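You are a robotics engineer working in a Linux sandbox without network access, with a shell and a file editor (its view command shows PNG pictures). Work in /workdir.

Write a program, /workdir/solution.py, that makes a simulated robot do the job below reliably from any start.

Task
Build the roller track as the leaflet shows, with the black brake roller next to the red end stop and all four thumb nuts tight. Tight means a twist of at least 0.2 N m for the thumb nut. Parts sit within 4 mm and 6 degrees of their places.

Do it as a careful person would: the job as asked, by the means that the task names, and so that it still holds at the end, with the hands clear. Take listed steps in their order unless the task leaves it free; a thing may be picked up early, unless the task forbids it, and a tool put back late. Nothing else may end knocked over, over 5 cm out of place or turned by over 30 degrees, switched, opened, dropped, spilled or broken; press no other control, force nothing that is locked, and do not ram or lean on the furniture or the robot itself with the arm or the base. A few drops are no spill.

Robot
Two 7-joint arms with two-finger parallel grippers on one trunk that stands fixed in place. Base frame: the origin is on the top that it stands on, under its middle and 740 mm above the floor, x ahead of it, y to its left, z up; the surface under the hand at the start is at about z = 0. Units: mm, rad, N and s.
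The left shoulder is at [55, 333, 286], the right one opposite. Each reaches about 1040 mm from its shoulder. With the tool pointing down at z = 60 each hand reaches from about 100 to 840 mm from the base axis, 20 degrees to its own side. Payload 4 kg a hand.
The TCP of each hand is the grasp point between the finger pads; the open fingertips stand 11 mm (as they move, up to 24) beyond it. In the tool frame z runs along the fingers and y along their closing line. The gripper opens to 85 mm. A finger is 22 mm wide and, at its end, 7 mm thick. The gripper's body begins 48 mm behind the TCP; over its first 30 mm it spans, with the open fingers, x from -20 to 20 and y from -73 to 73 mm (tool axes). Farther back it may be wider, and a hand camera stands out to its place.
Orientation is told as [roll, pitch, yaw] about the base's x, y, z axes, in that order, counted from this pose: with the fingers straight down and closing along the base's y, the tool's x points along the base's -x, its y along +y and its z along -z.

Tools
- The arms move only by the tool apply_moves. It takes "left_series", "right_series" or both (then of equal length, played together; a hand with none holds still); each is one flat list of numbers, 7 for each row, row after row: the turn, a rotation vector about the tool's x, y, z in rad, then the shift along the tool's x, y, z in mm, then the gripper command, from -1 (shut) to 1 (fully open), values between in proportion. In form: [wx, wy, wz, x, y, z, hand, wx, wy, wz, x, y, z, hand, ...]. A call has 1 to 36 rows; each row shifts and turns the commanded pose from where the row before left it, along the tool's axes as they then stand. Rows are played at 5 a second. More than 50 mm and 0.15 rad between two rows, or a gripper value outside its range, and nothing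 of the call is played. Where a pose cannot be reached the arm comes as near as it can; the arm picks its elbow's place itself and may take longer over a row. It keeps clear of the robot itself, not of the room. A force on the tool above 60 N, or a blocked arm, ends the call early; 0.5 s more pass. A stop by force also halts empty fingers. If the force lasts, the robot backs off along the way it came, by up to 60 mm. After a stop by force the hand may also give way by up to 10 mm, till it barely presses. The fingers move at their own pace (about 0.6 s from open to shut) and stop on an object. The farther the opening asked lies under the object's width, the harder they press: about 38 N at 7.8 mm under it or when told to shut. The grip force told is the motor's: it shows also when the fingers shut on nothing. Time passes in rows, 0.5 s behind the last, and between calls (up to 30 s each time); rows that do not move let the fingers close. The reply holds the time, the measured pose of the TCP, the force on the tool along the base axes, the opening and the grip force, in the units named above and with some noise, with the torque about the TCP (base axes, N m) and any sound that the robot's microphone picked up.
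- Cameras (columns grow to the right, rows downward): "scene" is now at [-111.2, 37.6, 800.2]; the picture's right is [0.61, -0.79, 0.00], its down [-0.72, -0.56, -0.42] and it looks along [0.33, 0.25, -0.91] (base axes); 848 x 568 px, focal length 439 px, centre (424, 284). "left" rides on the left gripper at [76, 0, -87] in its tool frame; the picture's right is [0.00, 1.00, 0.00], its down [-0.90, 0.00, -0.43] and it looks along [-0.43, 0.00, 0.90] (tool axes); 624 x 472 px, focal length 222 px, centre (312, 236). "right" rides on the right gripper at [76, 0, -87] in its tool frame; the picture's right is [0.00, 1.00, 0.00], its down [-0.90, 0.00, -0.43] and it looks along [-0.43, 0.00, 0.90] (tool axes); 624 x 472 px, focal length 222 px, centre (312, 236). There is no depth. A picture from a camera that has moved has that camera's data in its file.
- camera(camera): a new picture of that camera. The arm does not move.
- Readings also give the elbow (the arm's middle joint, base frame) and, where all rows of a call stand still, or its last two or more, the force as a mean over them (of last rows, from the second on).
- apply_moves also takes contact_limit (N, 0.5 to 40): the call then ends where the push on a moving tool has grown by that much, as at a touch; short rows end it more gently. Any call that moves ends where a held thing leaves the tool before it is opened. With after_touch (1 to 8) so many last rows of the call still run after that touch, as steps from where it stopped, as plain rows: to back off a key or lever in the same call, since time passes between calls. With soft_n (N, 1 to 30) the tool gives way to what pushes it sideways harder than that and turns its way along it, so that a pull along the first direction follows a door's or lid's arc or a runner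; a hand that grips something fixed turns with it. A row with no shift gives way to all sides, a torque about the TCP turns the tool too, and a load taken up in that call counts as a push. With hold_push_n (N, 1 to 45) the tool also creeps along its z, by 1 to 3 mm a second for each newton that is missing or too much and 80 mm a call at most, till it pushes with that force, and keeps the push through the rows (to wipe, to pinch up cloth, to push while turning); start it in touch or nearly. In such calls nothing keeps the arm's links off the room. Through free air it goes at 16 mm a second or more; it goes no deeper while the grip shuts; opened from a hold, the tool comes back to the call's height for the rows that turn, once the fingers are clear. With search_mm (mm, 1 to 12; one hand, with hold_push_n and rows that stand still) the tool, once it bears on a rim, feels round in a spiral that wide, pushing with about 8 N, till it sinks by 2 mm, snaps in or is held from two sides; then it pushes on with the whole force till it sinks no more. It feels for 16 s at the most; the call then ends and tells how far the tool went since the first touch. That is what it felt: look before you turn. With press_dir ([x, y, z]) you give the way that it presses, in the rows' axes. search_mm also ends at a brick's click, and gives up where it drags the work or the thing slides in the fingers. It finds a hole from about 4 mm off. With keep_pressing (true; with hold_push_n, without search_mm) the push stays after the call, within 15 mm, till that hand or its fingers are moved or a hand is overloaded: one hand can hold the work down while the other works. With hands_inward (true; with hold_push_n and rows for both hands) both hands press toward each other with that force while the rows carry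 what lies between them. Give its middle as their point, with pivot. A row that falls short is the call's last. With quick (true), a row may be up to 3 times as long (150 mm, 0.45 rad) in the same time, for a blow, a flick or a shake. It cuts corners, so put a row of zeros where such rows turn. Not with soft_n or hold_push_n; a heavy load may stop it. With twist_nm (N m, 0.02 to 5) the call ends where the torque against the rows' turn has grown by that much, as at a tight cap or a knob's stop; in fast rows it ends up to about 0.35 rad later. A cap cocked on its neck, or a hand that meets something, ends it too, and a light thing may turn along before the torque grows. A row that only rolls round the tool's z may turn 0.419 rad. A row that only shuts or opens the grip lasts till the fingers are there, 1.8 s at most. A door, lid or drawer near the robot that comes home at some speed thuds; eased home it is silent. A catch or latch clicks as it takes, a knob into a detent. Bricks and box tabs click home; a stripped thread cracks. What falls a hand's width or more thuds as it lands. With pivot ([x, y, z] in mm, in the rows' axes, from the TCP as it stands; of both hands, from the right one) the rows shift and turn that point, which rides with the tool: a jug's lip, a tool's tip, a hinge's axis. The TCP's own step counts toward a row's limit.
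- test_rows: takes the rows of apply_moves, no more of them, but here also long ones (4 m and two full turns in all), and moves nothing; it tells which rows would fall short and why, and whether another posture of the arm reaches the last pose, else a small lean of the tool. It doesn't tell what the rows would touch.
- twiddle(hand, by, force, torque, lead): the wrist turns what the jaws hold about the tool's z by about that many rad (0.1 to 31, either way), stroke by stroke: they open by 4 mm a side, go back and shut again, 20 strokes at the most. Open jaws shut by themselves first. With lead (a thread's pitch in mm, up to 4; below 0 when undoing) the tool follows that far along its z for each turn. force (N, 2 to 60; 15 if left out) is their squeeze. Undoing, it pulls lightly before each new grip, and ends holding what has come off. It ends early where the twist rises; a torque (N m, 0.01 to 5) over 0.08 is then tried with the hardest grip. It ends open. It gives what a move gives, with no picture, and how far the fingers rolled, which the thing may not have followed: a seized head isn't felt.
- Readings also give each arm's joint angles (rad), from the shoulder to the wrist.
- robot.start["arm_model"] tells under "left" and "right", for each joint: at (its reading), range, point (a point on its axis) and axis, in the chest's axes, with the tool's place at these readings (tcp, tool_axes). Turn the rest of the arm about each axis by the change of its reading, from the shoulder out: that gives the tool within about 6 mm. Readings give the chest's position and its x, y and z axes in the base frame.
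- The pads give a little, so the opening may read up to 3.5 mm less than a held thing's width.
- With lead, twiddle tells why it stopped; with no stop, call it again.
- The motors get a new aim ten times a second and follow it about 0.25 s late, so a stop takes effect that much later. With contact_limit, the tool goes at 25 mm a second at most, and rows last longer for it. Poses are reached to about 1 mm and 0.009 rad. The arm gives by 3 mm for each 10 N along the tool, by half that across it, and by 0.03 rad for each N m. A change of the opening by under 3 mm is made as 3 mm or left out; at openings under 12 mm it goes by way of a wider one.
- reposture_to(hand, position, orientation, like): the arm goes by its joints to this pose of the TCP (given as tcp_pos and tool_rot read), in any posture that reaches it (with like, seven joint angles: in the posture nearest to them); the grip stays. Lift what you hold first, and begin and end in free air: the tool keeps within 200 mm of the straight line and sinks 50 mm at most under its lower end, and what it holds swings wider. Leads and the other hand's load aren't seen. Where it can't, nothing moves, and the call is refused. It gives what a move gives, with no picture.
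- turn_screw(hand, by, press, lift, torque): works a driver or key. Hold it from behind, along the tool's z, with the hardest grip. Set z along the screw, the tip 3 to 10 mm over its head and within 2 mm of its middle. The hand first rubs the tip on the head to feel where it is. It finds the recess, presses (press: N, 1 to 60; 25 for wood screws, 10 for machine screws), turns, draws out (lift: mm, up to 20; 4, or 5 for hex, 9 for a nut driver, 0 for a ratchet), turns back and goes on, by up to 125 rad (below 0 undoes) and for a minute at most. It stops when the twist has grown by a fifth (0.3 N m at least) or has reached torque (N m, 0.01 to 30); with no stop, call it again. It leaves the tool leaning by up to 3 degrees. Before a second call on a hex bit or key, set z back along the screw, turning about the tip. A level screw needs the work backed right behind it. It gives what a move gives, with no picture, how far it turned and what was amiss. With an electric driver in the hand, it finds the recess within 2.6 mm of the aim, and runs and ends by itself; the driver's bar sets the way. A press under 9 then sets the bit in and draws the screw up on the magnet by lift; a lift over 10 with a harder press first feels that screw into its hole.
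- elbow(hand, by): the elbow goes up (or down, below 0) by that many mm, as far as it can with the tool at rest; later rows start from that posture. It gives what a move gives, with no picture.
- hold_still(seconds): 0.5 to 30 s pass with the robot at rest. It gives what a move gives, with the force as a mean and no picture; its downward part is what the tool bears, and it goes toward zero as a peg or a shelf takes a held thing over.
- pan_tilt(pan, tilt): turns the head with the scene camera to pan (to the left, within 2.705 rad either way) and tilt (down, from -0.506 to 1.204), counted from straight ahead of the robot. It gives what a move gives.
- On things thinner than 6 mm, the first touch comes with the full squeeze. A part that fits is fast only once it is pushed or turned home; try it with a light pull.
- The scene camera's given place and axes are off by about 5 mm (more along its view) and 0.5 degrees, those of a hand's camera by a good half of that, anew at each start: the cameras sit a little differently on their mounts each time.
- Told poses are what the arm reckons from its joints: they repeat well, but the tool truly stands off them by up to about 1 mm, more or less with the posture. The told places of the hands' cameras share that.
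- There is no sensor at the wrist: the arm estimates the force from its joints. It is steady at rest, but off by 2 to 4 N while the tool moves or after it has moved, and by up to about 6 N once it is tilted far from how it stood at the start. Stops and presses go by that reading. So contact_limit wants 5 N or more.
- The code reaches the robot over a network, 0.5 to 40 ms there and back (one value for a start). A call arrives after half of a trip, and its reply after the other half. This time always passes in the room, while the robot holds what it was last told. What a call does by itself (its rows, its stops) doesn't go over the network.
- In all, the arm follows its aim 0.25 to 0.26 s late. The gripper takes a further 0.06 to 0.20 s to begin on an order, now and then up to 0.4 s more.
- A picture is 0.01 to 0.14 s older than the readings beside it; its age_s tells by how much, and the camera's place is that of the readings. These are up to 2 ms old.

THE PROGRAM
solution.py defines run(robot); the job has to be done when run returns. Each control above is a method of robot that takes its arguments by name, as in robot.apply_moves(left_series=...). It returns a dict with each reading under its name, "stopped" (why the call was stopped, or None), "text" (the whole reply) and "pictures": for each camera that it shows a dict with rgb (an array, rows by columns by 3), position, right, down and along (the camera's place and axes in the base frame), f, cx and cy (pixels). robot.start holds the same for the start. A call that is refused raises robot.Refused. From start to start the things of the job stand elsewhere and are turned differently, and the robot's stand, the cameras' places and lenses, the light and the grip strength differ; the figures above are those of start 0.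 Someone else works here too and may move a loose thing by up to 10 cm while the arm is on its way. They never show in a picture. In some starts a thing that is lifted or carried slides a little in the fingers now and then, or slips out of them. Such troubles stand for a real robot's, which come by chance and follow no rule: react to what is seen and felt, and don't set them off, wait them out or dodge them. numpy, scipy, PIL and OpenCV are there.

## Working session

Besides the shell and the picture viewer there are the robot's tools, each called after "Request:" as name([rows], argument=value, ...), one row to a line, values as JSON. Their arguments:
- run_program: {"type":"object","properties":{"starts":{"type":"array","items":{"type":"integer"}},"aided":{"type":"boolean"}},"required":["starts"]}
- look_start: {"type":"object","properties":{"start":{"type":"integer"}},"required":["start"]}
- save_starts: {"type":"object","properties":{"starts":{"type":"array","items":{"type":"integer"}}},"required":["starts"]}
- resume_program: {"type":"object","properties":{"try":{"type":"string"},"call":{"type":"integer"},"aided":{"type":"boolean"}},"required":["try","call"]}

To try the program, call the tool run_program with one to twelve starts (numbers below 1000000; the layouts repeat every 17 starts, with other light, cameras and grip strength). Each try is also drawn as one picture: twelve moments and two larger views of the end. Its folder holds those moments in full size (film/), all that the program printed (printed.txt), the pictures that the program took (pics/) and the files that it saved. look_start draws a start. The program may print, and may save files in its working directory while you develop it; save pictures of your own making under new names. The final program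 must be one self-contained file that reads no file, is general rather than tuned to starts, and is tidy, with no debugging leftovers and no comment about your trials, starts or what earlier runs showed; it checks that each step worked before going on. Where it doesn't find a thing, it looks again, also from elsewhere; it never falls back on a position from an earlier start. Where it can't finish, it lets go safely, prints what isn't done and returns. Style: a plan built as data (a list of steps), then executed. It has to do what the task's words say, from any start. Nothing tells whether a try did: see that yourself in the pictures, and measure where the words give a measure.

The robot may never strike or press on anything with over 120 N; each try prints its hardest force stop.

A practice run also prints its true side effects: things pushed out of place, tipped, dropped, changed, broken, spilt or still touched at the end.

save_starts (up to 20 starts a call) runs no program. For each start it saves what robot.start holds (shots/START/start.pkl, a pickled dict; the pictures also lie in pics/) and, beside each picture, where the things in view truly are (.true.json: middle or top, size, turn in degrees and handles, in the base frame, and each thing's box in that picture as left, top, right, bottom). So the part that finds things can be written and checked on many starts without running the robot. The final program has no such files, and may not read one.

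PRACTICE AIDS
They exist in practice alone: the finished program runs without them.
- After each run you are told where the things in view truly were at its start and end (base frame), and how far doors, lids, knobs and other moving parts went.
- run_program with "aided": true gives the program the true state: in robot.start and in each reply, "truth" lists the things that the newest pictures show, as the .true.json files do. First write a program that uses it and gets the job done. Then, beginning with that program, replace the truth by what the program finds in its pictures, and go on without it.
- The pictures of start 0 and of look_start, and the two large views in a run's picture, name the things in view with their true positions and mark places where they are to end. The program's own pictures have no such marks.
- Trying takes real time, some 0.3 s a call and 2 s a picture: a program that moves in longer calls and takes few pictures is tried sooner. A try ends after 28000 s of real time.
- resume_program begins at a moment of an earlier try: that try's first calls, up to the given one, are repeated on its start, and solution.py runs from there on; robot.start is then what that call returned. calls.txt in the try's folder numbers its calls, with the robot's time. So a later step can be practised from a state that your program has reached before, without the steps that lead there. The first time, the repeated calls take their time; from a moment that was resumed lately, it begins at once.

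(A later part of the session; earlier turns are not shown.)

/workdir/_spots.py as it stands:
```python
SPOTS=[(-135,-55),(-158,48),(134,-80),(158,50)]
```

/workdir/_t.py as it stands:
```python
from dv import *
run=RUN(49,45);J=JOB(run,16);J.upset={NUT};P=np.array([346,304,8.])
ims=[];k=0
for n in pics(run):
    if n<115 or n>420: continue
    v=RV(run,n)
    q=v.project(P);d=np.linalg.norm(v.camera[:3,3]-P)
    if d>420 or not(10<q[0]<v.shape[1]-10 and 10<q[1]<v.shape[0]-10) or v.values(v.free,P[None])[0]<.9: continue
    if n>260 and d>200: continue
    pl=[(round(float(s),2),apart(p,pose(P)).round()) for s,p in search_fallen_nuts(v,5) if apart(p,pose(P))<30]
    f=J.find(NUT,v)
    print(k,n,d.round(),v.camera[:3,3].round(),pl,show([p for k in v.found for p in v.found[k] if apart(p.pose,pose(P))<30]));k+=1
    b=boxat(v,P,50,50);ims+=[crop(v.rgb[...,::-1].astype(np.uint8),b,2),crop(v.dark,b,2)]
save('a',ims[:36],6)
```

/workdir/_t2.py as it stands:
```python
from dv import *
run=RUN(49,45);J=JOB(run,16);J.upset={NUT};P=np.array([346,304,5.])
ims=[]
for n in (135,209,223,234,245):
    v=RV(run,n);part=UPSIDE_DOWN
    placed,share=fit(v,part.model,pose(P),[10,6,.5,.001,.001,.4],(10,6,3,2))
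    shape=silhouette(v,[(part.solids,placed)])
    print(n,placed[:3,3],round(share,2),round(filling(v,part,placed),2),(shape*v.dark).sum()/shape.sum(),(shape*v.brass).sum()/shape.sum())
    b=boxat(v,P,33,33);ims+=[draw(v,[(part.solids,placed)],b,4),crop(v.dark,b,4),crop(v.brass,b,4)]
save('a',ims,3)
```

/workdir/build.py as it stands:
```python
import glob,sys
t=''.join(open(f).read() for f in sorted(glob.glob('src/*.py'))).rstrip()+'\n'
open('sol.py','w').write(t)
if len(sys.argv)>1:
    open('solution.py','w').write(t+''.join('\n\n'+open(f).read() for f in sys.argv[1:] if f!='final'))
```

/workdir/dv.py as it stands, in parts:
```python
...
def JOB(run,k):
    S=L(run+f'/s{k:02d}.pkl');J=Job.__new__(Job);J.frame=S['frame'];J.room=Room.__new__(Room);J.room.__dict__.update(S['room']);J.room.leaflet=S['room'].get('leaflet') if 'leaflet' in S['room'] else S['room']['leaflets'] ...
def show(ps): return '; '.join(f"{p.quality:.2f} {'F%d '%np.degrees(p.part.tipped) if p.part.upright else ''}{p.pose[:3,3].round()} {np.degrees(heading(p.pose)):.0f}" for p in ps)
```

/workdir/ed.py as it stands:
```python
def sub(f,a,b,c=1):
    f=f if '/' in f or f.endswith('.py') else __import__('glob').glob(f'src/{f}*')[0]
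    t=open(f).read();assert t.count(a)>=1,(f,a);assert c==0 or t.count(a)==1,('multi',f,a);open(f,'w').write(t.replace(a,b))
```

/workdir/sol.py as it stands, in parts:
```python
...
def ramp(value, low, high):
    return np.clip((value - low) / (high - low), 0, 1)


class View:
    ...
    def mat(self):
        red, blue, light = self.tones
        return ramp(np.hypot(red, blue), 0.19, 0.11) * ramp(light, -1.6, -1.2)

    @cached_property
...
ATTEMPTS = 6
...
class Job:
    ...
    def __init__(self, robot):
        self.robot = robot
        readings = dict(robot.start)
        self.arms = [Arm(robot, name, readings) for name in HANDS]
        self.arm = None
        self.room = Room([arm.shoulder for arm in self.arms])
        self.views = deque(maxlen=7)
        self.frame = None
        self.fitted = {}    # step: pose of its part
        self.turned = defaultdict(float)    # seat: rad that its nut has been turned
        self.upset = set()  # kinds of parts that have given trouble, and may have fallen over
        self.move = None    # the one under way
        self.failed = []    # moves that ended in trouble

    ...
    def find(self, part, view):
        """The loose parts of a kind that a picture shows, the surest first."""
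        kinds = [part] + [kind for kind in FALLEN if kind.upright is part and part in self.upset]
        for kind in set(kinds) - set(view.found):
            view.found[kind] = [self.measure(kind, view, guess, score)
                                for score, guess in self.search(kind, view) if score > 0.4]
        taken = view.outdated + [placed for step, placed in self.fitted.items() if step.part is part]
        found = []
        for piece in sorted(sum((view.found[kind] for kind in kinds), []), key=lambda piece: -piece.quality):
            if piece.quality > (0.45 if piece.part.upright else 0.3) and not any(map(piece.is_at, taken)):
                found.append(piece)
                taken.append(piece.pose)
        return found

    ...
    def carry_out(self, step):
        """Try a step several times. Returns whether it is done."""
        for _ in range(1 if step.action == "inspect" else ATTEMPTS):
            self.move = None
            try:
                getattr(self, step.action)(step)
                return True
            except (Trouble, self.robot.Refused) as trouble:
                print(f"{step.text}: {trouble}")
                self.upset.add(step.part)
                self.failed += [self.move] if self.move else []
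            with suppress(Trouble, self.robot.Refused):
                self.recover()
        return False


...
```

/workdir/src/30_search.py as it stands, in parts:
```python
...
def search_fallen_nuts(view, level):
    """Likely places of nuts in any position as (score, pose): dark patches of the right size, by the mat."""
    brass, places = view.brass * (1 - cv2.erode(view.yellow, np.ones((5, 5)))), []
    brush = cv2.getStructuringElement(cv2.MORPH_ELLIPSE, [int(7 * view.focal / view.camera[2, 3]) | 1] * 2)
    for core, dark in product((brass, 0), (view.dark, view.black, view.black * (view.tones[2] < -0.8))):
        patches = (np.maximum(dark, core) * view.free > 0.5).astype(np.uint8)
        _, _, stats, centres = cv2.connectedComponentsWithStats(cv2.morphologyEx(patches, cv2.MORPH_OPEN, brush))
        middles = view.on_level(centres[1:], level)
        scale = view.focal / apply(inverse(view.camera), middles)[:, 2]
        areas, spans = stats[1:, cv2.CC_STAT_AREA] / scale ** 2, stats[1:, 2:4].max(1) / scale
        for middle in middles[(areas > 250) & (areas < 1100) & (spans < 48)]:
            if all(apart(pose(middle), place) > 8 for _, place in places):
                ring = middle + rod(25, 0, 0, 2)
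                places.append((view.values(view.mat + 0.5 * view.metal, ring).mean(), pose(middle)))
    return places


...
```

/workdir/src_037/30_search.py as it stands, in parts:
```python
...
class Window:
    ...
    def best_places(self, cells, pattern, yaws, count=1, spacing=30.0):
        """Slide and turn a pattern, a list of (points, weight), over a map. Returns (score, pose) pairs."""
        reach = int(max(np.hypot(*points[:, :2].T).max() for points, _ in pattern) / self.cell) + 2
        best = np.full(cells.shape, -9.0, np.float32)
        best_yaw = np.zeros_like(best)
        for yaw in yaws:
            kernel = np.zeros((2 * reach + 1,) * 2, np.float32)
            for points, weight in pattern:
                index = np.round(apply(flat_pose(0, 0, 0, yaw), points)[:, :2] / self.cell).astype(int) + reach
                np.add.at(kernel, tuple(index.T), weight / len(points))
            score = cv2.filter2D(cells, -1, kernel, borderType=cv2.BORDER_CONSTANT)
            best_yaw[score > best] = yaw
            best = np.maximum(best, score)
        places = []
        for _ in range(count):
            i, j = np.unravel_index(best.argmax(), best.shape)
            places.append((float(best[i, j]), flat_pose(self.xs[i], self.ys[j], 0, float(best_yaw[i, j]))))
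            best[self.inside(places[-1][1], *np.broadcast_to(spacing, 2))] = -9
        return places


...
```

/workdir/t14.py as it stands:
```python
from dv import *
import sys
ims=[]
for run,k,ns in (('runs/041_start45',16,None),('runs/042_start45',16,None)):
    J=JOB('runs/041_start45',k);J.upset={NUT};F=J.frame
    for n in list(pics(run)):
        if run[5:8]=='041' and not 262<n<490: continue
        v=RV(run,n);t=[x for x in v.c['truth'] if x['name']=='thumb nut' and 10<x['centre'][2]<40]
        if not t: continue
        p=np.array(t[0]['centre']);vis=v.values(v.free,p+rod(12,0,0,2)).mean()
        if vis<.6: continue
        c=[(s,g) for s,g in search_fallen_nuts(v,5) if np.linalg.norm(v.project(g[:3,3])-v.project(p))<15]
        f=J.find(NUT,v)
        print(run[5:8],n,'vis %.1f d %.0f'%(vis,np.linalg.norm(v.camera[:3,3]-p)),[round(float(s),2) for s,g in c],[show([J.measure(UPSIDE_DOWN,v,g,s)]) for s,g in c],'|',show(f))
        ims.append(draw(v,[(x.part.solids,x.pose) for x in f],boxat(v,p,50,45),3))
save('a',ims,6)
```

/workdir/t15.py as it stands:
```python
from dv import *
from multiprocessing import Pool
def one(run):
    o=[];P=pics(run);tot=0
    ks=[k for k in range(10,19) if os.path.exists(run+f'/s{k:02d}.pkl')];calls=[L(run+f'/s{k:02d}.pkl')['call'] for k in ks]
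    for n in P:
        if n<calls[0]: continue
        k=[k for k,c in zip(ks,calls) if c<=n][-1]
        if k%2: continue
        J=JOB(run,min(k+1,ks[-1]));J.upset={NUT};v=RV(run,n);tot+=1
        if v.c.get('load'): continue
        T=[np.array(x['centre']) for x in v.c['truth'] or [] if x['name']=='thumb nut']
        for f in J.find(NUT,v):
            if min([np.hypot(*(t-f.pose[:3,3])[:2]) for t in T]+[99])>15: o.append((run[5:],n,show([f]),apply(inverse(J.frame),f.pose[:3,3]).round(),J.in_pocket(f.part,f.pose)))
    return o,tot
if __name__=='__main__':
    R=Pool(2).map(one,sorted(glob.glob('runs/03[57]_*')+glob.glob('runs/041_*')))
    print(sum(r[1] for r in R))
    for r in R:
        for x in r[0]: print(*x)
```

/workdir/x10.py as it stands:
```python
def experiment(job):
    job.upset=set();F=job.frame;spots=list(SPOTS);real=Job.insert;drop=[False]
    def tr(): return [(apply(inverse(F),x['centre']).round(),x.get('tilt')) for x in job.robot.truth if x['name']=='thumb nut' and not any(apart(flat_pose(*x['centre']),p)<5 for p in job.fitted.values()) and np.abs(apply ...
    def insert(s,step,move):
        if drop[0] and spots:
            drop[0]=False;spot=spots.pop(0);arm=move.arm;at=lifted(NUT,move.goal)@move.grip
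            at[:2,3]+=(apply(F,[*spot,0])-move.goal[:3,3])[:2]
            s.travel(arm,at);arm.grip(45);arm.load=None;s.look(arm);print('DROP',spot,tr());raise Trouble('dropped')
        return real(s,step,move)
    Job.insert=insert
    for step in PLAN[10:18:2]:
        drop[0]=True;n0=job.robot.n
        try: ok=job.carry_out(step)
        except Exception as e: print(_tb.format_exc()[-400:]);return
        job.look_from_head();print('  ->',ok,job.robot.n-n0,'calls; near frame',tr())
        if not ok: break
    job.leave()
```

View /workdir/v/a.png

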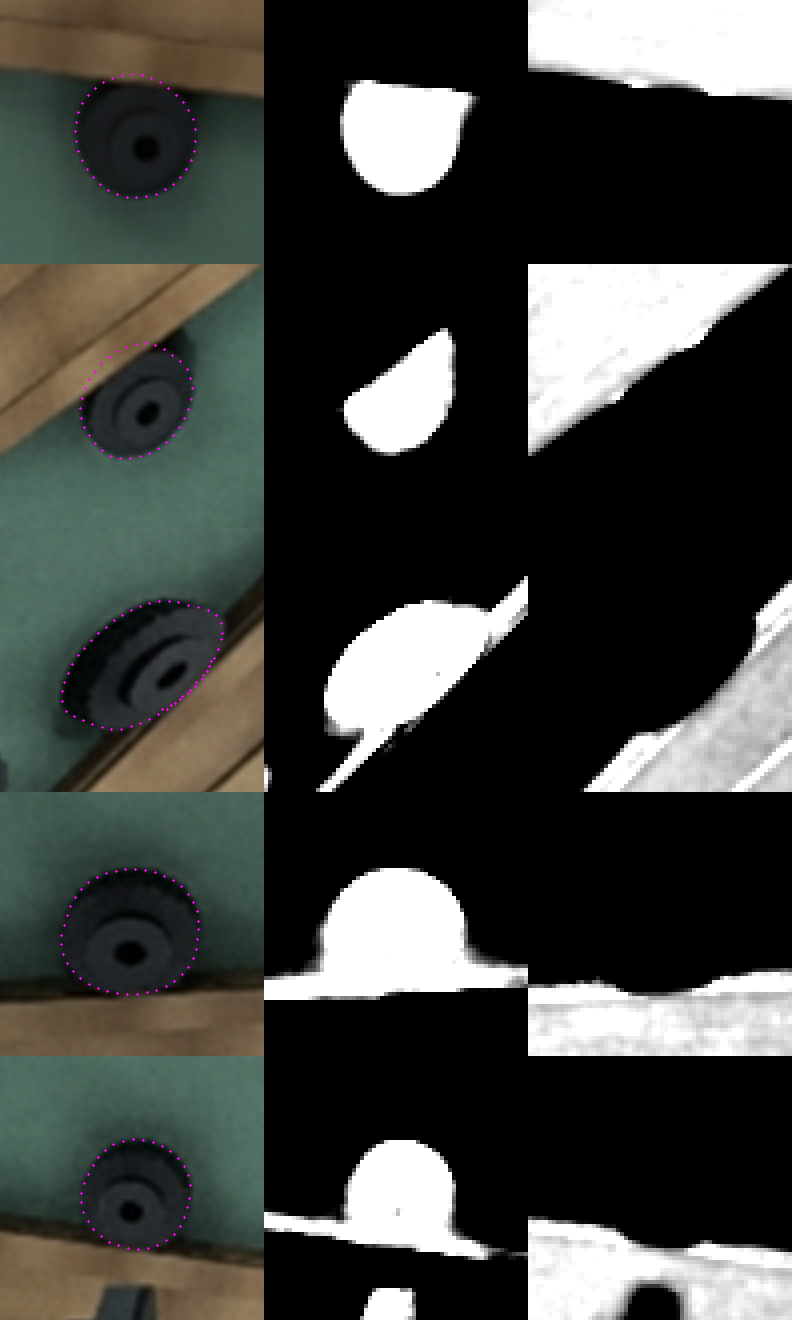

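```bash
cd /workdir; python3 - <<'E'
from ed import sub
sub('20','''        red, blue, light = self.tones
        return ramp(blue - 0.3 * ramp(light, 0.3, 0.7), 0.02, -0.2) * ramp(red, 0.15, 0.3)
''','''        """Small spots only: wood and the rails have much the same hue."""
        red, blue, light = self.tones
        brass = ramp(blue - 0.3 * ramp(light, 0.3, 0.7), 0.02, -0.2) * ramp(red, 0.15, 0.3)
        return brass * (cv2.dilate(cv2.erode(brass, np.ones((11, 11))), np.ones((15, 15))) < 0.4)
''')
sub('30','''    brass, places = view.brass * (1 - cv2.erode(view.yellow, np.ones((5, 5)))), []
''','''    places = []
''')
sub('30','product((brass, 0),','product((view.brass, 0),')
sub('60','''        found = []
        for piece in sorted(''','''        found, sure = [], np.clip(0.52 - 0.07 * self.attempt, 0.3, 0.45)    # a fallen part needs more evidence
        for piece in sorted(''')
sub('60','piece.quality > (0.45 if piece.part.upright else 0.3)','piece.quality > (sure if piece.part.upright else 0.3)')
sub('60','''        self.move = None    # the one under way
''','''        self.attempt = 0    # at the step under way
        self.move = None    # the one under way
''')
sub('60','''        for _ in range(1 if step.action == "inspect" else ATTEMPTS):
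            self.move = None
''','''        for attempt in range(1 if step.action == "inspect" else ATTEMPTS):
            self.attempt, self.move = attempt, None
''')
sub('dv.py','J.upset=set();','J.upset=set();J.attempt=int(os.environ.get("A",0));')
E
python3 build.py; python3 _t2.py; python3 _t.py; python3 t14.py | cut -c1-200 | tail -42; A=3 python3 t15.py; cat t2.py
```

```text
135 [345.84 303.92   5.03] 0.6 0.86 0.8682805 0.0
209 [345.5  303.29   5.01] 0.51 0.75 0.7569473 0.0
223 [346.46 305.12   5.09] 0.6 0.95 0.9496633 0.0
234 [346.57 304.79   5.04] 0.37 0.98 0.9823374 0.0
245 [346.2  304.84   5.07] 0.54 0.93 0.9460962 0.002620096
0 115 248.0 [391. 139. 188.] [] 
1 118 275.0 [391. 139. 223.] [] 
2 122 186.0 [304. 300. 189.] [] 
3 124 234.0 [409. 300. 233.] [] 
4 135 206.0 [305. 361. 202.] [(0.66, np.float64(1.0))] 0.37 F90 [345. 306.  13.] 131; 0.48 F180 [346. 304.   5.] 13
5 155 257.0 [373. 124. 190.] [(0.29, np.float64(7.0))] 
6 203 371.0 [361. 524. 305.] [(0.63, np.float64(3.0))] 0.08 F90 [344. 308.  13.] -148; 0.03 F180 [345. 303.   5.] -8
7 209 301.0 [331. 443. 274.] [(0.63, np.float64(2.0))] 0.48 F90 [345. 307.  13.] 64; 0.34 F180 [346. 303.   5.] -12
8 215 387.0 [392. 580. 274.] [(0.61, np.float64(5.0))] 0.00 F90 [347. 312.  13.] 22; 0.00 F180 [345. 303.   5.] -3
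9 223 376.0 [330.  38. 273.] [(0.56, np.float64(5.0))] 0.53 F90 [346. 297.  13.] 84; 0.41 F180 [346. 305.   5.] -6
10 234 223.0 [309. 208. 207.] [(0.61, np.float64(3.0))] 0.32 F90 [345. 300.  13.] 48; 0.38 F180 [347. 305.   5.] -18
11 245 230.0 [305. 208. 213.] [(0.62, np.float64(2.0))] 0.35 F90 [344. 301.  13.] 44; 0.23 F180 [346. 305.   5.] -4
041 263 vis 1.0 d 248 [] [] | 
041 355 vis 1.0 d 202 [0.55] ['0.19 F180 [ 337. -101.   45.] 2'] | 
041 440 vis 1.0 d 321 [0.66] ['0.50 F180 [348. -95.  15.] -1'] | 0.50 F90 [348. -95.  15.] -49
041 448 vis 1.0 d 376 [0.8] ['0.37 F180 [346. -90.   5.] -4'] | 0.48 F90 [349. -96.  15.] -10
041 453 vis 1.0 d 664 [0.81, 0.73] ['0.49 F180 [349. -79.   5.] -0', '0.31 F180 [349. -92.  13.] -1'] | 
041 461 vis 0.6 d 324 [0.17] ['0.34 F180 [350. -95.  15.] -2'] | 
041 462 vis 1.0 d 909 [0.74, 0.13] ['0.49 F180 [353. -94.   5.] -0', '0.00 F180 [371. -67.   5.] 10'] | 0.49 F180 [353. -94.   5.] -0
041 468 vis 1.0 d 322 [0.65] ['0.52 F180 [339. -84.  45.] -7'] | 0.52 F180 [339. -84.  45.] -7
041 472 vis 1.0 d 598 [] [] | 
041 476 vis 1.0 d 377 [0.79] ['0.42 F180 [346. -90.   5.] -1'] | 0.56 F90 [349. -97.  15.] 51
041 478 vis 1.0 d 726 [0.24, 0.0] ['0.00 F180 [346. -70.   5.] 2', '0.05 F180 [339. -57.  14.] 1'] | 
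041 481 vis 1.0 d 665 [0.67, 0.58] ['0.32 F180 [351. -68.   5.] 1', '0.17 F180 [ 345. -156.   44.] 2'] | 
042 3 vis 1.0 d 199 [0.8] ['0.68 F180 [348. -95.  15.] 3'] | 0.68 F90 [348. -95.  16.] 174
042 6 vis 0.7 d 145 [] [] | 
042 10 vis 0.9 d 137 [0.64] ['0.53 F180 [ 347. -101.   16.] -4'] | 0.53 F180 [ 347. -101.   16.] -4
042 12 vis 1.0 d 140 [0.77] ['0.41 F180 [ 347. -102.   15.] -1'] | 0.50 F90 [ 345. -103.   17.] 4
042 14 vis 1.0 d 208 [0.78] ['0.64 F180 [ 348. -101.   16.] -2'] | 0.68 F90 [ 347. -101.   15.] 164
607
035_start17 362 0.34 F90 [266. 206.  53.] -90 [163. -39.  53.] False
035_start17 426 0.36 F90 [402. 255.  53.] -87 [114.  97.  53.] False
035_start23 299 0.33 F90 [399. 571.  53.] 9 [-100.   95.   53.] False
035_start23 406 0.32 F90 [-101.  136.   13.] -179 [ 333. -407.   13.] False
035_start23 473 0.33 F90 [275. 302.  53.] 178 [169. -30.  53.] False
035_start23 479 0.34 F90 [391. 373.  15.] 1 [98. 86. 15.] False
035_start27 168 0.33 F90 [ 213. -428.   13.] -144 [499. -90.  14.] False
035_start27 290 0.31 F90 [393. 164.  54.] 178 [-92.  89.  54.] False
035_start27 293 0.34 F90 [ 229. -614.   13.] -166 [686. -74.  13.] False
035_start27 293 0.33 F90 [403. -74.  53.] 89 [145. 100.  53.] False
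035_start27 305 0.41 F90 [406. -88.  53.] -174 [160. 102.  53.] False
035_start36 309 0.32 F90 [396. 368.  53.] -179 [-97.  91.  53.] False
035_start36 436 0.34 F90 [403. 148.  54.] -11 [123.  98.  54.] False
035_start36 436 0.34 F90 [393. 353.  13.] -178 [-82.  87.  13.] False
035_start52 258 0.33 F180 [ 271. -273.   14.] 1 [142. -36.  14.] True
035_start52 321 0.33 F90 [ 391. -216.   13.] -130 [86. 85. 13.] False
035_start52 321 0.32 F90 [183.  18.  16.] -169 [-148. -122.   16.] False
035_start52 392 0.42 F90 [396. -20.  15.] -178 [-110.   90.   15.] False
037_start39 174 0.31 F90 [ 165. -125.   13.] -52 [546. -91.  13.] False
037_start40 238 0.31 F180 [237. 250.  46.] -3 [220. -68.  46.] False
037_start40 313 0.35 F180 [266. 325.  14.] -13 [145. -40.  14.] True
037_start42 299 0.41 F90 [396. 370.  15.] 3 [-99.  91.  15.] False
037_start43 343 0.31 F180 [ 196. -413.    5.] -4 [ 485. -107.    5.] False
037_start44 319 0.37 F90 [269. 258.  54.] -106 [-187.  -37.   54.] False
037_start44 321 0.36 F90 [ 204. -408.   13.] 174 [479. -99.  13.] False
037_start44 418 0.32 F90 [ 415. -598.   13.] 50 [669. 112.  13.] False
037_start44 428 0.40 F90 [270. 259.  54.] -121 [-188.  -36.   54.] False
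037_start44 430 0.32 F90 [ 204. -407.   13.] 172 [ 479. -100.   13.] False
037_start49 315 0.37 F90 [299. -29.  15.] 34 [-97.  85.  16.] False
037_start49 315 0.35 F90 [ 105. -125.   13.] 171 [-165. -120.   13.] False
037_start53 173 0.39 F90 [351.  63.  53.] 91 [208.  46.  53.] False
037_start53 433 0.38 F90 [304.  98.  15.] 91 [173.  -1.  15.] True
037_start53 437 0.37 F90 [ 207. -207.   13.] -38 [478. -98.  13.] False
041_start38 178 0.32 F90 [404. 321.  54.] 11 [99. 98. 54.] False
041_start38 189 0.32 F90 [260. 268.  54.] -3 [153. -46.  54.] False
041_start38 314 0.35 F90 [257. 264.  16.] -2 [156. -48.  16.] True
041_start40 224 0.31 F180 [239. 248.  46.] -0 [222. -66.  46.] False
041_start40 281 0.33 F90 [391. 571.  15.] 99 [-101.   86.   15.] False
041_start41 177 0.33 F90 [ 207. -308.   13.] -177 [479. -96.  13.] False
041_start41 412 0.38 F90 [272.   0.  53.] 90 [171. -33.  53.] False
041_start45 333 0.41 F90 [398. 163.  53.] -4 [-92.  92.  53.] False
041_start45 444 0.32 F180 [265. 248.  46.] 4 [-177.  -40.   46.] False
041_start45 458 0.39 F90 [345.  -1.  53.] 176 [72. 39. 53.] False
041_start45 472 0.39 F90 [268. 255.  54.] 21 [-184.  -38.   54.] False
041_start45 500 0.37 F90 [269. 255.  54.] -101 [-184.  -37.   54.] False
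041_start45 545 0.37 F90 [344.  -1.  54.] 94 [72. 39. 54.] False
041_start45 552 0.51 F90 [337. -81.  53.] 68 [152.  32.  53.] False
041_start45 570 0.36 F90 [344.  -1.  54.] 96 [71. 39. 54.] False
041_start45 573 0.37 F90 [344.  -1.  54.] -86 [72. 39. 54.] False
041_start45 580 0.51 F90 [338. -81.  53.] 68 [152.  33.  53.] False
041_start45 584 0.35 F90 [268. 256.  54.] 16 [-185.  -38.   54.] False
041_start46 249 0.34 F90 [304. 668.  15.] -84 [-148.    1.   15.] True
041_start46 533 0.32 F90 [393. 423.  15.] -176 [98. 88. 15.] False
041_start51 525 0.35 F90 [267. 215.  54.] 94 [154. -37.  54.] False
041_start57 288 0.34 F90 [400. 568.  53.] -2 [-98.  95.  53.] False
041_start74 283 0.36 F90 [402. 575.  54.] 14 [-104.   96.   53.] False
from dv import *
import sys
for s in map(int,sys.argv[2:]):
    run=RUN(int(sys.argv[1]),s);F=L(run+'/s03.pkl')['frame'];print('start',s)
    last=None
    for f in sorted(glob.glob(run+'/c[0-9]*.pkl')):
        c=L(f);o={}
        for x in c['truth'] or []:
            p=apply(inverse(F),x['centre'])
            if x['name'] in PARTS and x['name']!='thumb nut' and abs(p[0])<180 and abs(p[1])<80 and p[2]<66 and p[2]>25:
                k=('R%+d'%np.sign(p[1])) if x['name']=='guide rail' else 'x%d'%min(SLOTS,key=lambda q:abs(q-p[0]))
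                o[k]=p
        if last is None: last={}
        ch={k:p for k,p in o.items() if k not in last or np.abs(p-last[k]).max()>1.2}
        if ch: print('  ',f[-8:-4],' '.join(f'{k}:{p[0]:.0f},{p[1]:.1f},{p[2]:.0f}' for k,p in ch.items()))
        last.update(ch)
```

```bash
cd /workdir; python3 - <<'E'
from ed import sub
sub('60','''np.clip(0.52 - 0.07 * self.attempt, 0.3, 0.45)    # a fallen part needs more evidence''','''0.45 if self.attempt < 3 else 0.36    # a fallen part needs more evidence''')
E
python3 build.py; echo 'SPOTS=[(-135,-55),(-158,48),(160,-45),(158,50)]' > _spots.py; python3 res.py 41 45 10 x10.py _spots.py
```

```text
resume at call 171
```

Request:
resume_program(try="041_start45", call=171, aided=true)

```text
start 45: the program ran to its end; ended at 2350 s after 1521 calls; force stops 0; side effects: none; picture: runs/050_start45/film.png
truly, at the start (base frame, mm): track roller middle [382.0, 505.0, 22.0], turned 80.0 degrees; track roller middle [375.0, 463.0, 22.0], turned 80.0 degrees; track roller middle [360.0, 378.0, 22.0], turned 80.0 degrees; track roller middle [353.0, 336.0, 22.0], turned 80.0 degrees; brake roller middle [368.0, 426.0, 22.0], turned 80.0 degrees; end stop middle [393.0, -277.0, 26.0], turned -87.0 degrees; guide rail middle [345.0, -145.0, 16.0], turned -5.0 degrees; guide rail middle [379.0, -211.0, 16.0], turned 2.0 degrees; thumb nut middle [63.0, -101.0, 8.0], turned -158.0 degrees; thumb nut middle [71.0, -208.0, 8.0], turned -167.0 degrees; thumb nut middle [157.0, -234.0, 8.0], turned 103.0 degrees; thumb nut middle [185.0, -290.0, 8.0], turned -103.0 degrees; roller rest middle [368.0, 423.0, 6.0], turned -100.0 degrees; leaflet middle [592.0, 201.0, 133.0], turned -88.0 degrees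; yellow route label middle [266.0, 756.0, 75.0], turned -90.0 degrees
truly, at the end (base frame, mm): track roller middle [304.0, 95.0, 30.0], turned 90.0 degrees; track roller middle [306.0, 45.0, 30.0], turned 90.0 degrees; track roller middle [306.0, 145.0, 30.0], turned 90.0 degrees; track roller middle [306.0, 195.0, 30.0], turned 90.0 degrees; brake roller middle [305.0, -5.0, 30.0], turned 90.0 degrees; end stop middle [304.0, -45.0, 40.0], turned -90.0 degrees; guide rail middle [237.0, 70.0, 56.0], turned -90.0 degrees; guide rail middle [373.0, 70.0, 56.0], turned 90.0 degrees; thumb nut middle [64.0, -94.0, 8.0], turned -159.0 degrees; thumb nut middle [237.0, 222.0, 62.0], turned 8.0 degrees; thumb nut middle [373.0, 222.0, 62.0], turned 68.0 degrees; thumb nut middle [237.0, -82.0, 62.0], turned -38.0 degrees; yellow route label middle [266.0, 756.0, 75.0], turned -90.0 degrees; purple route label middle [266.0, 817.0, 75.0], turned -90.0 degrees; narrow label roll middle [405.0, -605.0, 37.0], turned 0.0 degrees; print head middle [305.0, -605.0, 19.0], turned -90.0 degrees
DROP (-135, -55) [(array([-196.,   50.,   13.]), 69)]
fit thumb nut 1: dropped
  -> True 37 calls; near frame []
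DROP (-158, 48) [(array([-212., -140.,   10.]), 10)]
fit thumb nut 2: dropped
  -> True 337 calls; near frame [(array([-200.,  -97.,    8.]), 180)]
DROP (160, -45) [(array([132.,  33.,  13.]), 90)]
fit thumb nut 3: dropped
fit thumb nut 3: no thumb nut found within reach
fit thumb nut 3: no thumb nut found within reach
  -> True 469 calls; near frame []
fit thumb nut 4: no thumb nut found within reach
fit thumb nut 4: no thumb nut found within reach
fit thumb nut 4: no thumb nut found within reach
fit thumb nut 4: no thumb nut found within reach
fit thumb nut 4: no thumb nut found within reach
fit thumb nut 4: no thumb nut found within reach
  -> False 675 calls; near frame []
```

```bash
cd /workdir; f=runs/050_start45/log.txt; grep "==\|PRINT\|find thumb nut 0\|choose" $f | sed 's/  */ /g' | cut -c1-150 | sed -n 8,150p
```

```text
PRINT DROP (-135, -55) [(array([-196., 50., 13.]), 69)]
PRINT fit thumb nut 1: dropped
 find thumb nut 0.79 [342. 260.1 8. 0.1 -0. ] err [ 0. 0.1 -0. ] .
 choose left -1.54 [342. 260.1 8. 112.6 -0. ] lean -0.2 off -4 relay False sweep False
 find thumb nut 0.87 [342.2 260.5 7.7 -0.2 0. ] err [ 0.2 0.5 -0.3] .
 choose left -1.63 [342.2 260.5 7.7 112.3 -0. ] lean -0.2 off -4 relay False sweep False
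PRINT -> True 37 calls; near frame []
== 12 fit thumb nut 2 call 38 t=244.4 cpu=2
 find thumb nut 0.84 [ 63.2 -101. 8. -0.1 0. ] err [ 0.2 -0. 0. ]; 0.82 [ 157.8 -234.5 8. -0.2 -0. ] err [ 0.8 -0.5 -0. ]; 0.77 [ 185.4 -290. 8. -0.1 
 choose left -1.21 [ 63.2 -101. 8. 157.4 -0. ] lean -0.2 off -4 relay False sweep False
 find thumb nut 0.77 [ 63.9 -101. 8. 0.2 0. ] err [ 0.9 0. -0. ]; 0.62 FALLEN90 [ 160. -233.2 13.3 -144.2 -0. ] err [3. 0.8 5.3]; 0.60 FALLEN90 [ 187.
 choose left -0.99 [ 63.9 -101. 8. 157.7 -0. ] lean -0.2 off -4 relay False sweep False
 find thumb nut 0.60 [ 185.9 -290.1 8. 0.1 0. ] err [ 0.9 -0.1 0. ]; 0.50 [ 63.3 -101.5 8. 0. -0. ] err [ 0.3 -0.5 0. ]; 0.45 [ 158.2 -234.9 8. 0. 0. 
 choose left -0.25 [ 185.9 -290.1 8. 67.6 0. ] lean 0.4 off 7 relay False sweep False
 find thumb nut 0.82 [ 185.4 -289.6 8. -0. 0. ] err [ 0.4 0.4 -0. ] .
 choose left -0.97 [ 185.4 -289.6 8. 67.5 -0. ] lean 0.4 off 7 relay False sweep False
PRINT DROP (-158, 48) [(array([-212., -140., 10.]), 10)]
PRINT fit thumb nut 2: dropped
 find thumb nut 0.71 FALLEN180 [208.2 271.2 5. -6.6 -0. ] err [ 0.2 0.2 -3. ] .
 choose none
 find thumb nut 0.50 [ 63.3 -101.5 8. 0. -0. ] err [ 0.3 -0.5 0. ]; 0.45 [ 158.2 -234.9 8. 0. 0. ] err [ 1.2 -0.9 0. ] .
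 choose left -0.09 [ 63.3 -101.5 8. 157.5 0. ] lean -0.2 off -4 relay False sweep False
 find thumb nut 0.76 [ 63.1 -101.1 8. -0. 0. ] err [ 0.1 -0.1 -0. ]; 0.62 FALLEN90 [ 159.6 -233.5 13.3 -146.2 -0. ] err [2.6 0.5 5.3] .
 choose left -0.94 [ 63.1 -101.1 8. 157.5 -0. ] lean -0.2 off -4 relay False sweep False
 find thumb nut 0.58 FALLEN180 [207.7 270.4 5. 3.9 0. ] err [-0.3 -0.6 -3. ] .
 choose FALLEN180 right 6.70 [207.7 270.4 5. -86.1 -0. ] lean 0.7 off 12 relay True sweep False
 find thumb nut 0.79 FALLEN180 [208.3 270.9 4.9 20.4 0. ] err [ 0.3 -0.1 -3.1] .
 choose none
 find thumb nut 0.50 [ 63.5 -101.3 8. 0.1 -0. ] err [ 0.5 -0.3 0. ]; 0.43 [ 158.2 -234.8 8. 0. 0. ] err [ 1.2 -0.8 0. ] .
 choose left -0.16 [ 63.5 -101.3 8. 157.6 0. ] lean -0.2 off -4 relay False sweep False
 find thumb nut 0.60 FALLEN180 [207.9 270.3 5. -1. 0. ] err [-0.1 -0.7 -3. ] .
 choose FALLEN180 right 6.83 [207.9 270.3 5. -91. -0. ] lean 0.7 off 12 relay True sweep False
 find thumb nut 0.71 FALLEN180 [208.3 271.3 5.2 -6.3 -0. ] err [ 0.3 0.3 -2.8] .
 choose FALLEN180 left 4.32 [208.3 271.3 5.2 61.2 -0. ] lean 0.7 off 12 relay True sweep False
 find thumb nut 0.79 FALLEN180 [208.5 271.1 4.9 4.2 0. ] err [ 0.5 0.1 -3.1] .
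 choose none
 find thumb nut 0.47 FALLEN90 [ 158.7 -231.4 13.3 -71.5 -0. ] err [1.7 2.6 5.3] .
 choose none
 find thumb nut 0.62 [ 158.5 -234.3 8. 0. 0. ] err [ 1.5 -0.3 -0. ] .
 choose left -0.34 [ 158.5 -234.3 8. 90. 0. ] lean 0.4 off 7 relay False sweep False
 choose FALLEN180 left -2.78 [257.4 226. 13. -90.1 0. ] lean -0.0 off 2 relay False sweep True
 find thumb nut 0.65 FALLEN180 [207.8 271.6 5. 1.3 0. ] err [-0.2 0.6 -3. ] .
 choose FALLEN180 left 4.40 [207.8 271.6 5. 46.3 -0. ] lean 0.7 off 12 relay True sweep False
 find thumb nut 0.79 FALLEN180 [208.4 271.1 5. 2.7 0. ] err [ 0.4 0.1 -3. ]; 0.34 [ 62.9 -101.1 8. 0.1 -0. ] err [-0.1 -0.1 -0. ] .
 choose none
 choose FALLEN180 left -1.95 [305.4 225.9 13. -90.1 0. ] lean 0.0 off 2 relay False sweep True
 find thumb nut 0.67 FALLEN180 [207.9 271.5 5.1 -1. 0. ] err [-0.1 0.5 -2.9] .
 choose none
 choose none
 choose FALLEN180 left -2.81 [257. -84. 13. -90.1 0. ] lean -0.0 off -15 relay False sweep True
 find thumb nut 0.46 FALLEN90 [ 66.8 -102.8 13.3 125.9 -0. ] err [ 3.8 -1.8 5.3] .
 choose none
 choose FALLEN180 left -2.95 [305. -84.1 13. -90.1 0. ] lean -0.0 off -15 relay False sweep True
 find thumb nut 0.83 [ 157.6 -234.1 8. 0.1 0. ] err [ 0.6 -0.1 -0. ]; 0.73 [ 63.6 -101.2 8. -0.1 0. ] err [ 0.6 -0.2 -0. ] .
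 choose left -1.03 [ 157.6 -234.1 8. 90.1 0. ] lean 0.4 off 7 relay False sweep False
 find thumb nut 0.80 [ 157.7 -234.3 7.9 -0. 0. ] err [ 0.7 -0.3 -0.1] .
 choose left -0.99 [ 157.7 -234.3 7.9 90. 0. ] lean 0.4 off 7 relay False sweep False
PRINT -> True 337 calls; near frame [(array([-200., -97., 8.]), 180)]
== 14 fit thumb nut 3 call 375 t=528.5 cpu=38
 find thumb nut 0.72 FALLEN180 [208. 271.6 5.1 -2.7 -0. ] err [-0. 0.6 -2.9] .
 choose FALLEN180 left 1.93 [208. 271.6 5.1 42.3 0. ] lean 0.7 off 12 relay True sweep False
 find thumb nut 0.78 FALLEN180 [208.3 271. 5.1 4. 0. ] err [ 0.3 -0. -2.9] .
 choose FALLEN180 left 1.49 [208.3 271. 5.1 49. 0. ] lean 0.7 off 12 relay True sweep False
 find thumb nut 0.59 FALLEN90 [150.7 54.5 13.3 124. -0. ] err [-0.3 1.5 0.3] .
 choose FALLEN90 right 1.14 [150.7 54.5 13.3 124. -0. ] lean 0.3 off 5 relay True sweep False
 find thumb nut 0.80 FALLEN90 [150.2 55.8 13. 121.6 -0. ] err [-0.8 2.8 0. ] .
 choose FALLEN90 right -0.08 [150.2 55.8 13. 121.6 -0. ] lean 0.3 off 5 relay True sweep False
 find thumb nut 0.57 FALLEN90 [ 80.4 -136.3 13.3 0.7 -0. ] err [ 2.4 -0.3 0.3] .
 choose FALLEN90 left 0.91 [ 80.4 -136.3 13.3 0.7 -0. ] lean 0.5 off 8 relay True sweep False
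 find thumb nut 0.87 [ 64. -94.3 8. 0. 0. ] err [-0. -0.3 -0. ]; 0.75 FALLEN90 [ 81.1 -136.3 13.4 1.1 0. ] err [ 3.1 -0.3 0.4] .
 choose FALLEN90 left -0.64 [ 81.1 -136.3 13.4 1.1 0. ] lean 0.5 off 8 relay True sweep False
 find thumb nut 0.62 [ 89.8 -191.6 8. 0. -0. ] err [ 0.8 -0.6 0. ] .
 choose left -0.67 [ 89.8 -191.6 8. 45. -0. ] lean 0.4 off 7 relay False sweep False
 find thumb nut 0.41 [ 90.1 -191.6 7.8 -0.1 0. ] err [ 1.1 -0.6 -0.2] .
 choose left -0.08 [ 90.1 -191.6 7.8 44.9 -0. ] lean 0.4 off 7 relay False sweep False
PRINT DROP (160, -45) [(array([132., 33., 13.]), 90)]
PRINT fit thumb nut 3: dropped
 find thumb nut 0.72 [ 64.6 -94. 8. -0. 0. ] err [ 0.6 -0. -0. ] .
 choose left -0.96 [ 64.6 -94. 8. 157.5 -0. ] lean -0.2 off -4 relay False sweep False
 find thumb nut 0.75 [ 64.7 -93.1 8. 0.1 0. ] err [ 0.7 0.9 -0. ] .
 choose left -1.04 [ 64.7 -93.1 8. 157.6 -0. ] lean -0.2 off -4 relay False sweep False
 find thumb nut 0.50 FALLEN90 [ 64.5 -94.1 13.3 -77.6 0. ] err [ 0.5 -0.1 5.3] .
 choose none
 choose FALLEN180 left -2.78 [257.4 226. 13. -90.1 0. ] lean -0.0 off 2 relay False sweep True
 choose FALLEN180 left -2.05 [305.4 225.9 13. -90.1 0. ] lean 0.0 off 2 relay False sweep True
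 choose none
 choose FALLEN180 left -2.81 [257. -84. 13. -90.1 0. ] lean -0.0 off -15 relay False sweep True
 find thumb nut 0.48 FALLEN90 [ 68. -95.9 13.3 126. -0. ] err [ 4. -1.9 5.3] .
 choose none
 choose FALLEN180 left -2.94 [305. -84.1 13. -90.1 0. ] lean -0.0 off -15 relay False sweep True
 find thumb nut 0.73 [ 64.6 -94.2 8. -0.1 0. ] err [ 0.6 -0.2 -0. ] .
 choose left -1.07 [ 64.6 -94.2 8. 157.4 -0. ] lean -0.2 off -4 relay False sweep False
 choose FALLEN180 left -2.81 [353. -84.1 13. -90.1 0. ] lean 0.0 off -15 relay False sweep True
PRINT fit thumb nut 3: no thumb nut found within reach
 find thumb nut 0.80 [ 65. -93.2 8. -0.2 0. ] err [ 1. 0.8 -0. ] .
 choose left -1.19 [ 65. -93.2 8. 157.3 -0. ] lean -0.2 off -4 relay False sweep False
 find thumb nut 0.53 [ 64.3 -94.2 8. -0. -0. ] err [ 0.3 -0.2 0. ] .
 choose left -0.38 [ 64.3 -94.2 8. 157.5 0. ] lean -0.2 off -4 relay False sweep False
 choose FALLEN180 left -2.78 [257.4 226. 13. -90.1 0. ] lean -0.0 off 2 relay False sweep True
 choose FALLEN180 left -2.05 [305.4 225.9 13. -90.1 0. ] lean 0.0 off 2 relay False sweep True
 choose none
 choose FALLEN180 left -2.80 [257. -84. 13. -90.1 0. ] lean -0.0 off -15 relay False sweep True
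 find thumb nut 0.46 FALLEN90 [ 67.5 -95.8 13.3 124.2 -0. ] err [ 3.5 -1.8 5.3] .
 choose none
 choose FALLEN180 left -2.94 [305. -84.1 13. -90.1 0. ] lean -0.0 off -15 relay False sweep True
 find thumb nut 0.76 [ 64.6 -93.9 8. 0. 0. ] err [ 0.6 0.1 -0. ] .
 choose left -1.15 [ 64.6 -93.9 8. 157.5 -0. ] lean -0.2 off -4 relay False sweep False
 choose FALLEN180 left -2.81 [353. -84.1 13. -90.1 0. ] lean 0.0 off -15 relay False sweep True
PRINT fit thumb nut 3: no thumb nut found within reach
 find thumb nut 0.39 FALLEN90 [ 264.2 -105.9 53.6 -3.5 -8.3] err [-74.8 -38.9 39.6] .
 choose FALLEN90 left -4.06 [ 264.2 -105.9 53.6 -3.5 -8.3] lean 0.3 off 5 relay True sweep False
 find thumb nut 0.37 FALLEN90 [345.2 -69.8 15.1 -86.3 -24.7] err [ 6.2 -2.8 1.1] .
 choose FALLEN90 left -3.86 [345.2 -69.8 15.1 -86.3 -24.7] lean -0.4 off -9 relay False sweep True
 find thumb nut 0.38 FALLEN90 [339.5 -67.2 19.3 102.4 -24.9] err [ 0.5 -0.2 5.3] .
 choose FALLEN90 left -4.12 [339.5 -67.2 19.3 102.4 -24.9] lean -0.4 off -5 relay False sweep True
 find thumb nut 0.58 [ 329. -100.9 47.9 -0.1 0. ] err [ -8. -24.9 28.9] .
 choose left -6.35 [ 329. -100.9 47.9 67.4 0. ] lean -0.0 off 0 relay False sweep False
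 find thumb nut 0.46 FALLEN90 [ 336.1 -77.8 21.8 -122.8 41. ] err [-0.9 -1.8 2.8] .
 choose FALLEN90 left -4.31 [ 336.1 -77.8 21.8 -122.8 41. ] lean 0.8 off 7 relay False sweep True
 find thumb nut 0.78 [ 65.1 -93.4 8. -0.1 0. ] err [ 1.1 0.6 -0. ] .
 choose left -1.14 [ 65.1 -93.4 8. 157.4 -0. ] lean -0.2 off -4 relay False sweep False
 find thumb nut 0.41 FALLEN90 [ -7.5 148.7 13.3 162.3 -0. ] err [-71.5 242.7 5.3] .
 choose FALLEN90 right 2.14 [ -7.5 148.7 13.3 162.3 -0. ] lean 0.3 off 5 relay True sweep False
 find thumb nut 0.63 FALLEN90 [337.8 -78.4 15.5 94.6 26.2] err [ 0.8 -2.4 -3.5] .
 choose FALLEN90 left -4.78 [337.8 -78.4 15.5 94.6 26.2] lean 0.5 off 17 relay False sweep True
 find thumb nut 0.50 [ 64.4 -94.5 8. -0.1 -0. ] err [ 0.4 -0.5 0. ] .
 choose left -0.30 [ 64.4 -94.5 8. 157.4 0. ] lean -0.2 off -4 relay False sweep False
 find thumb nut 0.42 FALLEN90 [ 66.4 -92.9 13.3 -144.8 -0. ] err [2.4 1.1 5.3] .
 choose FALLEN90 left 2.54 [ 66.4 -92.9 13.3 -144.8 -0. ] lean 0.7 off 12 relay True sweep False
 find thumb nut 0.60 [ 63.8 -94.3 8. 0. 0. ] err [-0.2 -0.3 0. ]; 0.38 FALLEN90 [ 297.9 -81.8 53.8 -146.4 23.5] err [-39.1 -5.8 34.8] .
 choose left -0.62 [ 63.8 -94.3 8. 157.5 -0. ] lean -0.2 off -4 relay False sweep False
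 find thumb nut 0.49 FALLEN90 [334.3 -73.7 15.6 -11.8 17.5] err [-2.7 2.3 -3.4]; 0.39 [ 345.4 -101.8 48.1 0. -0. ] err [ 8.4 -25.8 29.1] .
 choose left -5.72 [ 345.4 -101.8 48.1 45. -0. ] lean -0.0 off 0 relay False sweep False
 find thumb nut 0.59 FALLEN90 [ 336.7 -77.5 21. -126.8 40.6] err [-0.3 -1.5 2. ] .
 choose FALLEN90 left -4.65 [ 336.7 -77.5 21. -126.8 40.6] lean 0.8 off 9 relay False sweep True
 find thumb nut 0.43 [334.1 -81.3 18.5 0.1 1.7] err [-2.9 -5.3 -0.5] .
 choose left -4.26 [334.1 -81.3 18.5 0.1 1.7] lean -0.2 off -11 relay False sweep True
 find thumb nut 0.54 FALLEN180 [ 349.5 -115.3 5. -3.9 -0. ] err [ 0.5 -0.3 -3. ]; 0.40 FALLEN90 [ 71.4 -98.3 13.3 -178.3 -0. ] err [ 7.4 -4.3 5.3] .
 choose FALLEN180 left 0.43 [ 349.5 -115.3 5. -3.9 -0. ] lean -0.3 off -19 relay False sweep True
 find thumb nut 0.66 FALLEN180 [ 349.7 -115.1 4.9 -10.2 0. ] err [ 0.7 -0.1 -3.1] .
 choose FALLEN180 left 0.06 [ 349.7 -115.1 4.9 -10.2 0. ] lean -0.3 off -22 relay False sweep True
 find thumb nut 0.73 FALLEN180 [ 354.2 -147.4 5.1 3.7 -0. ] err [ 0.2 -0.4 -2.9] .
 choose FALLEN180 right 0.85 [ 354.2 -147.4 5.1 -86.3 0. ] lean 0.7 off 12 relay True sweep False
```

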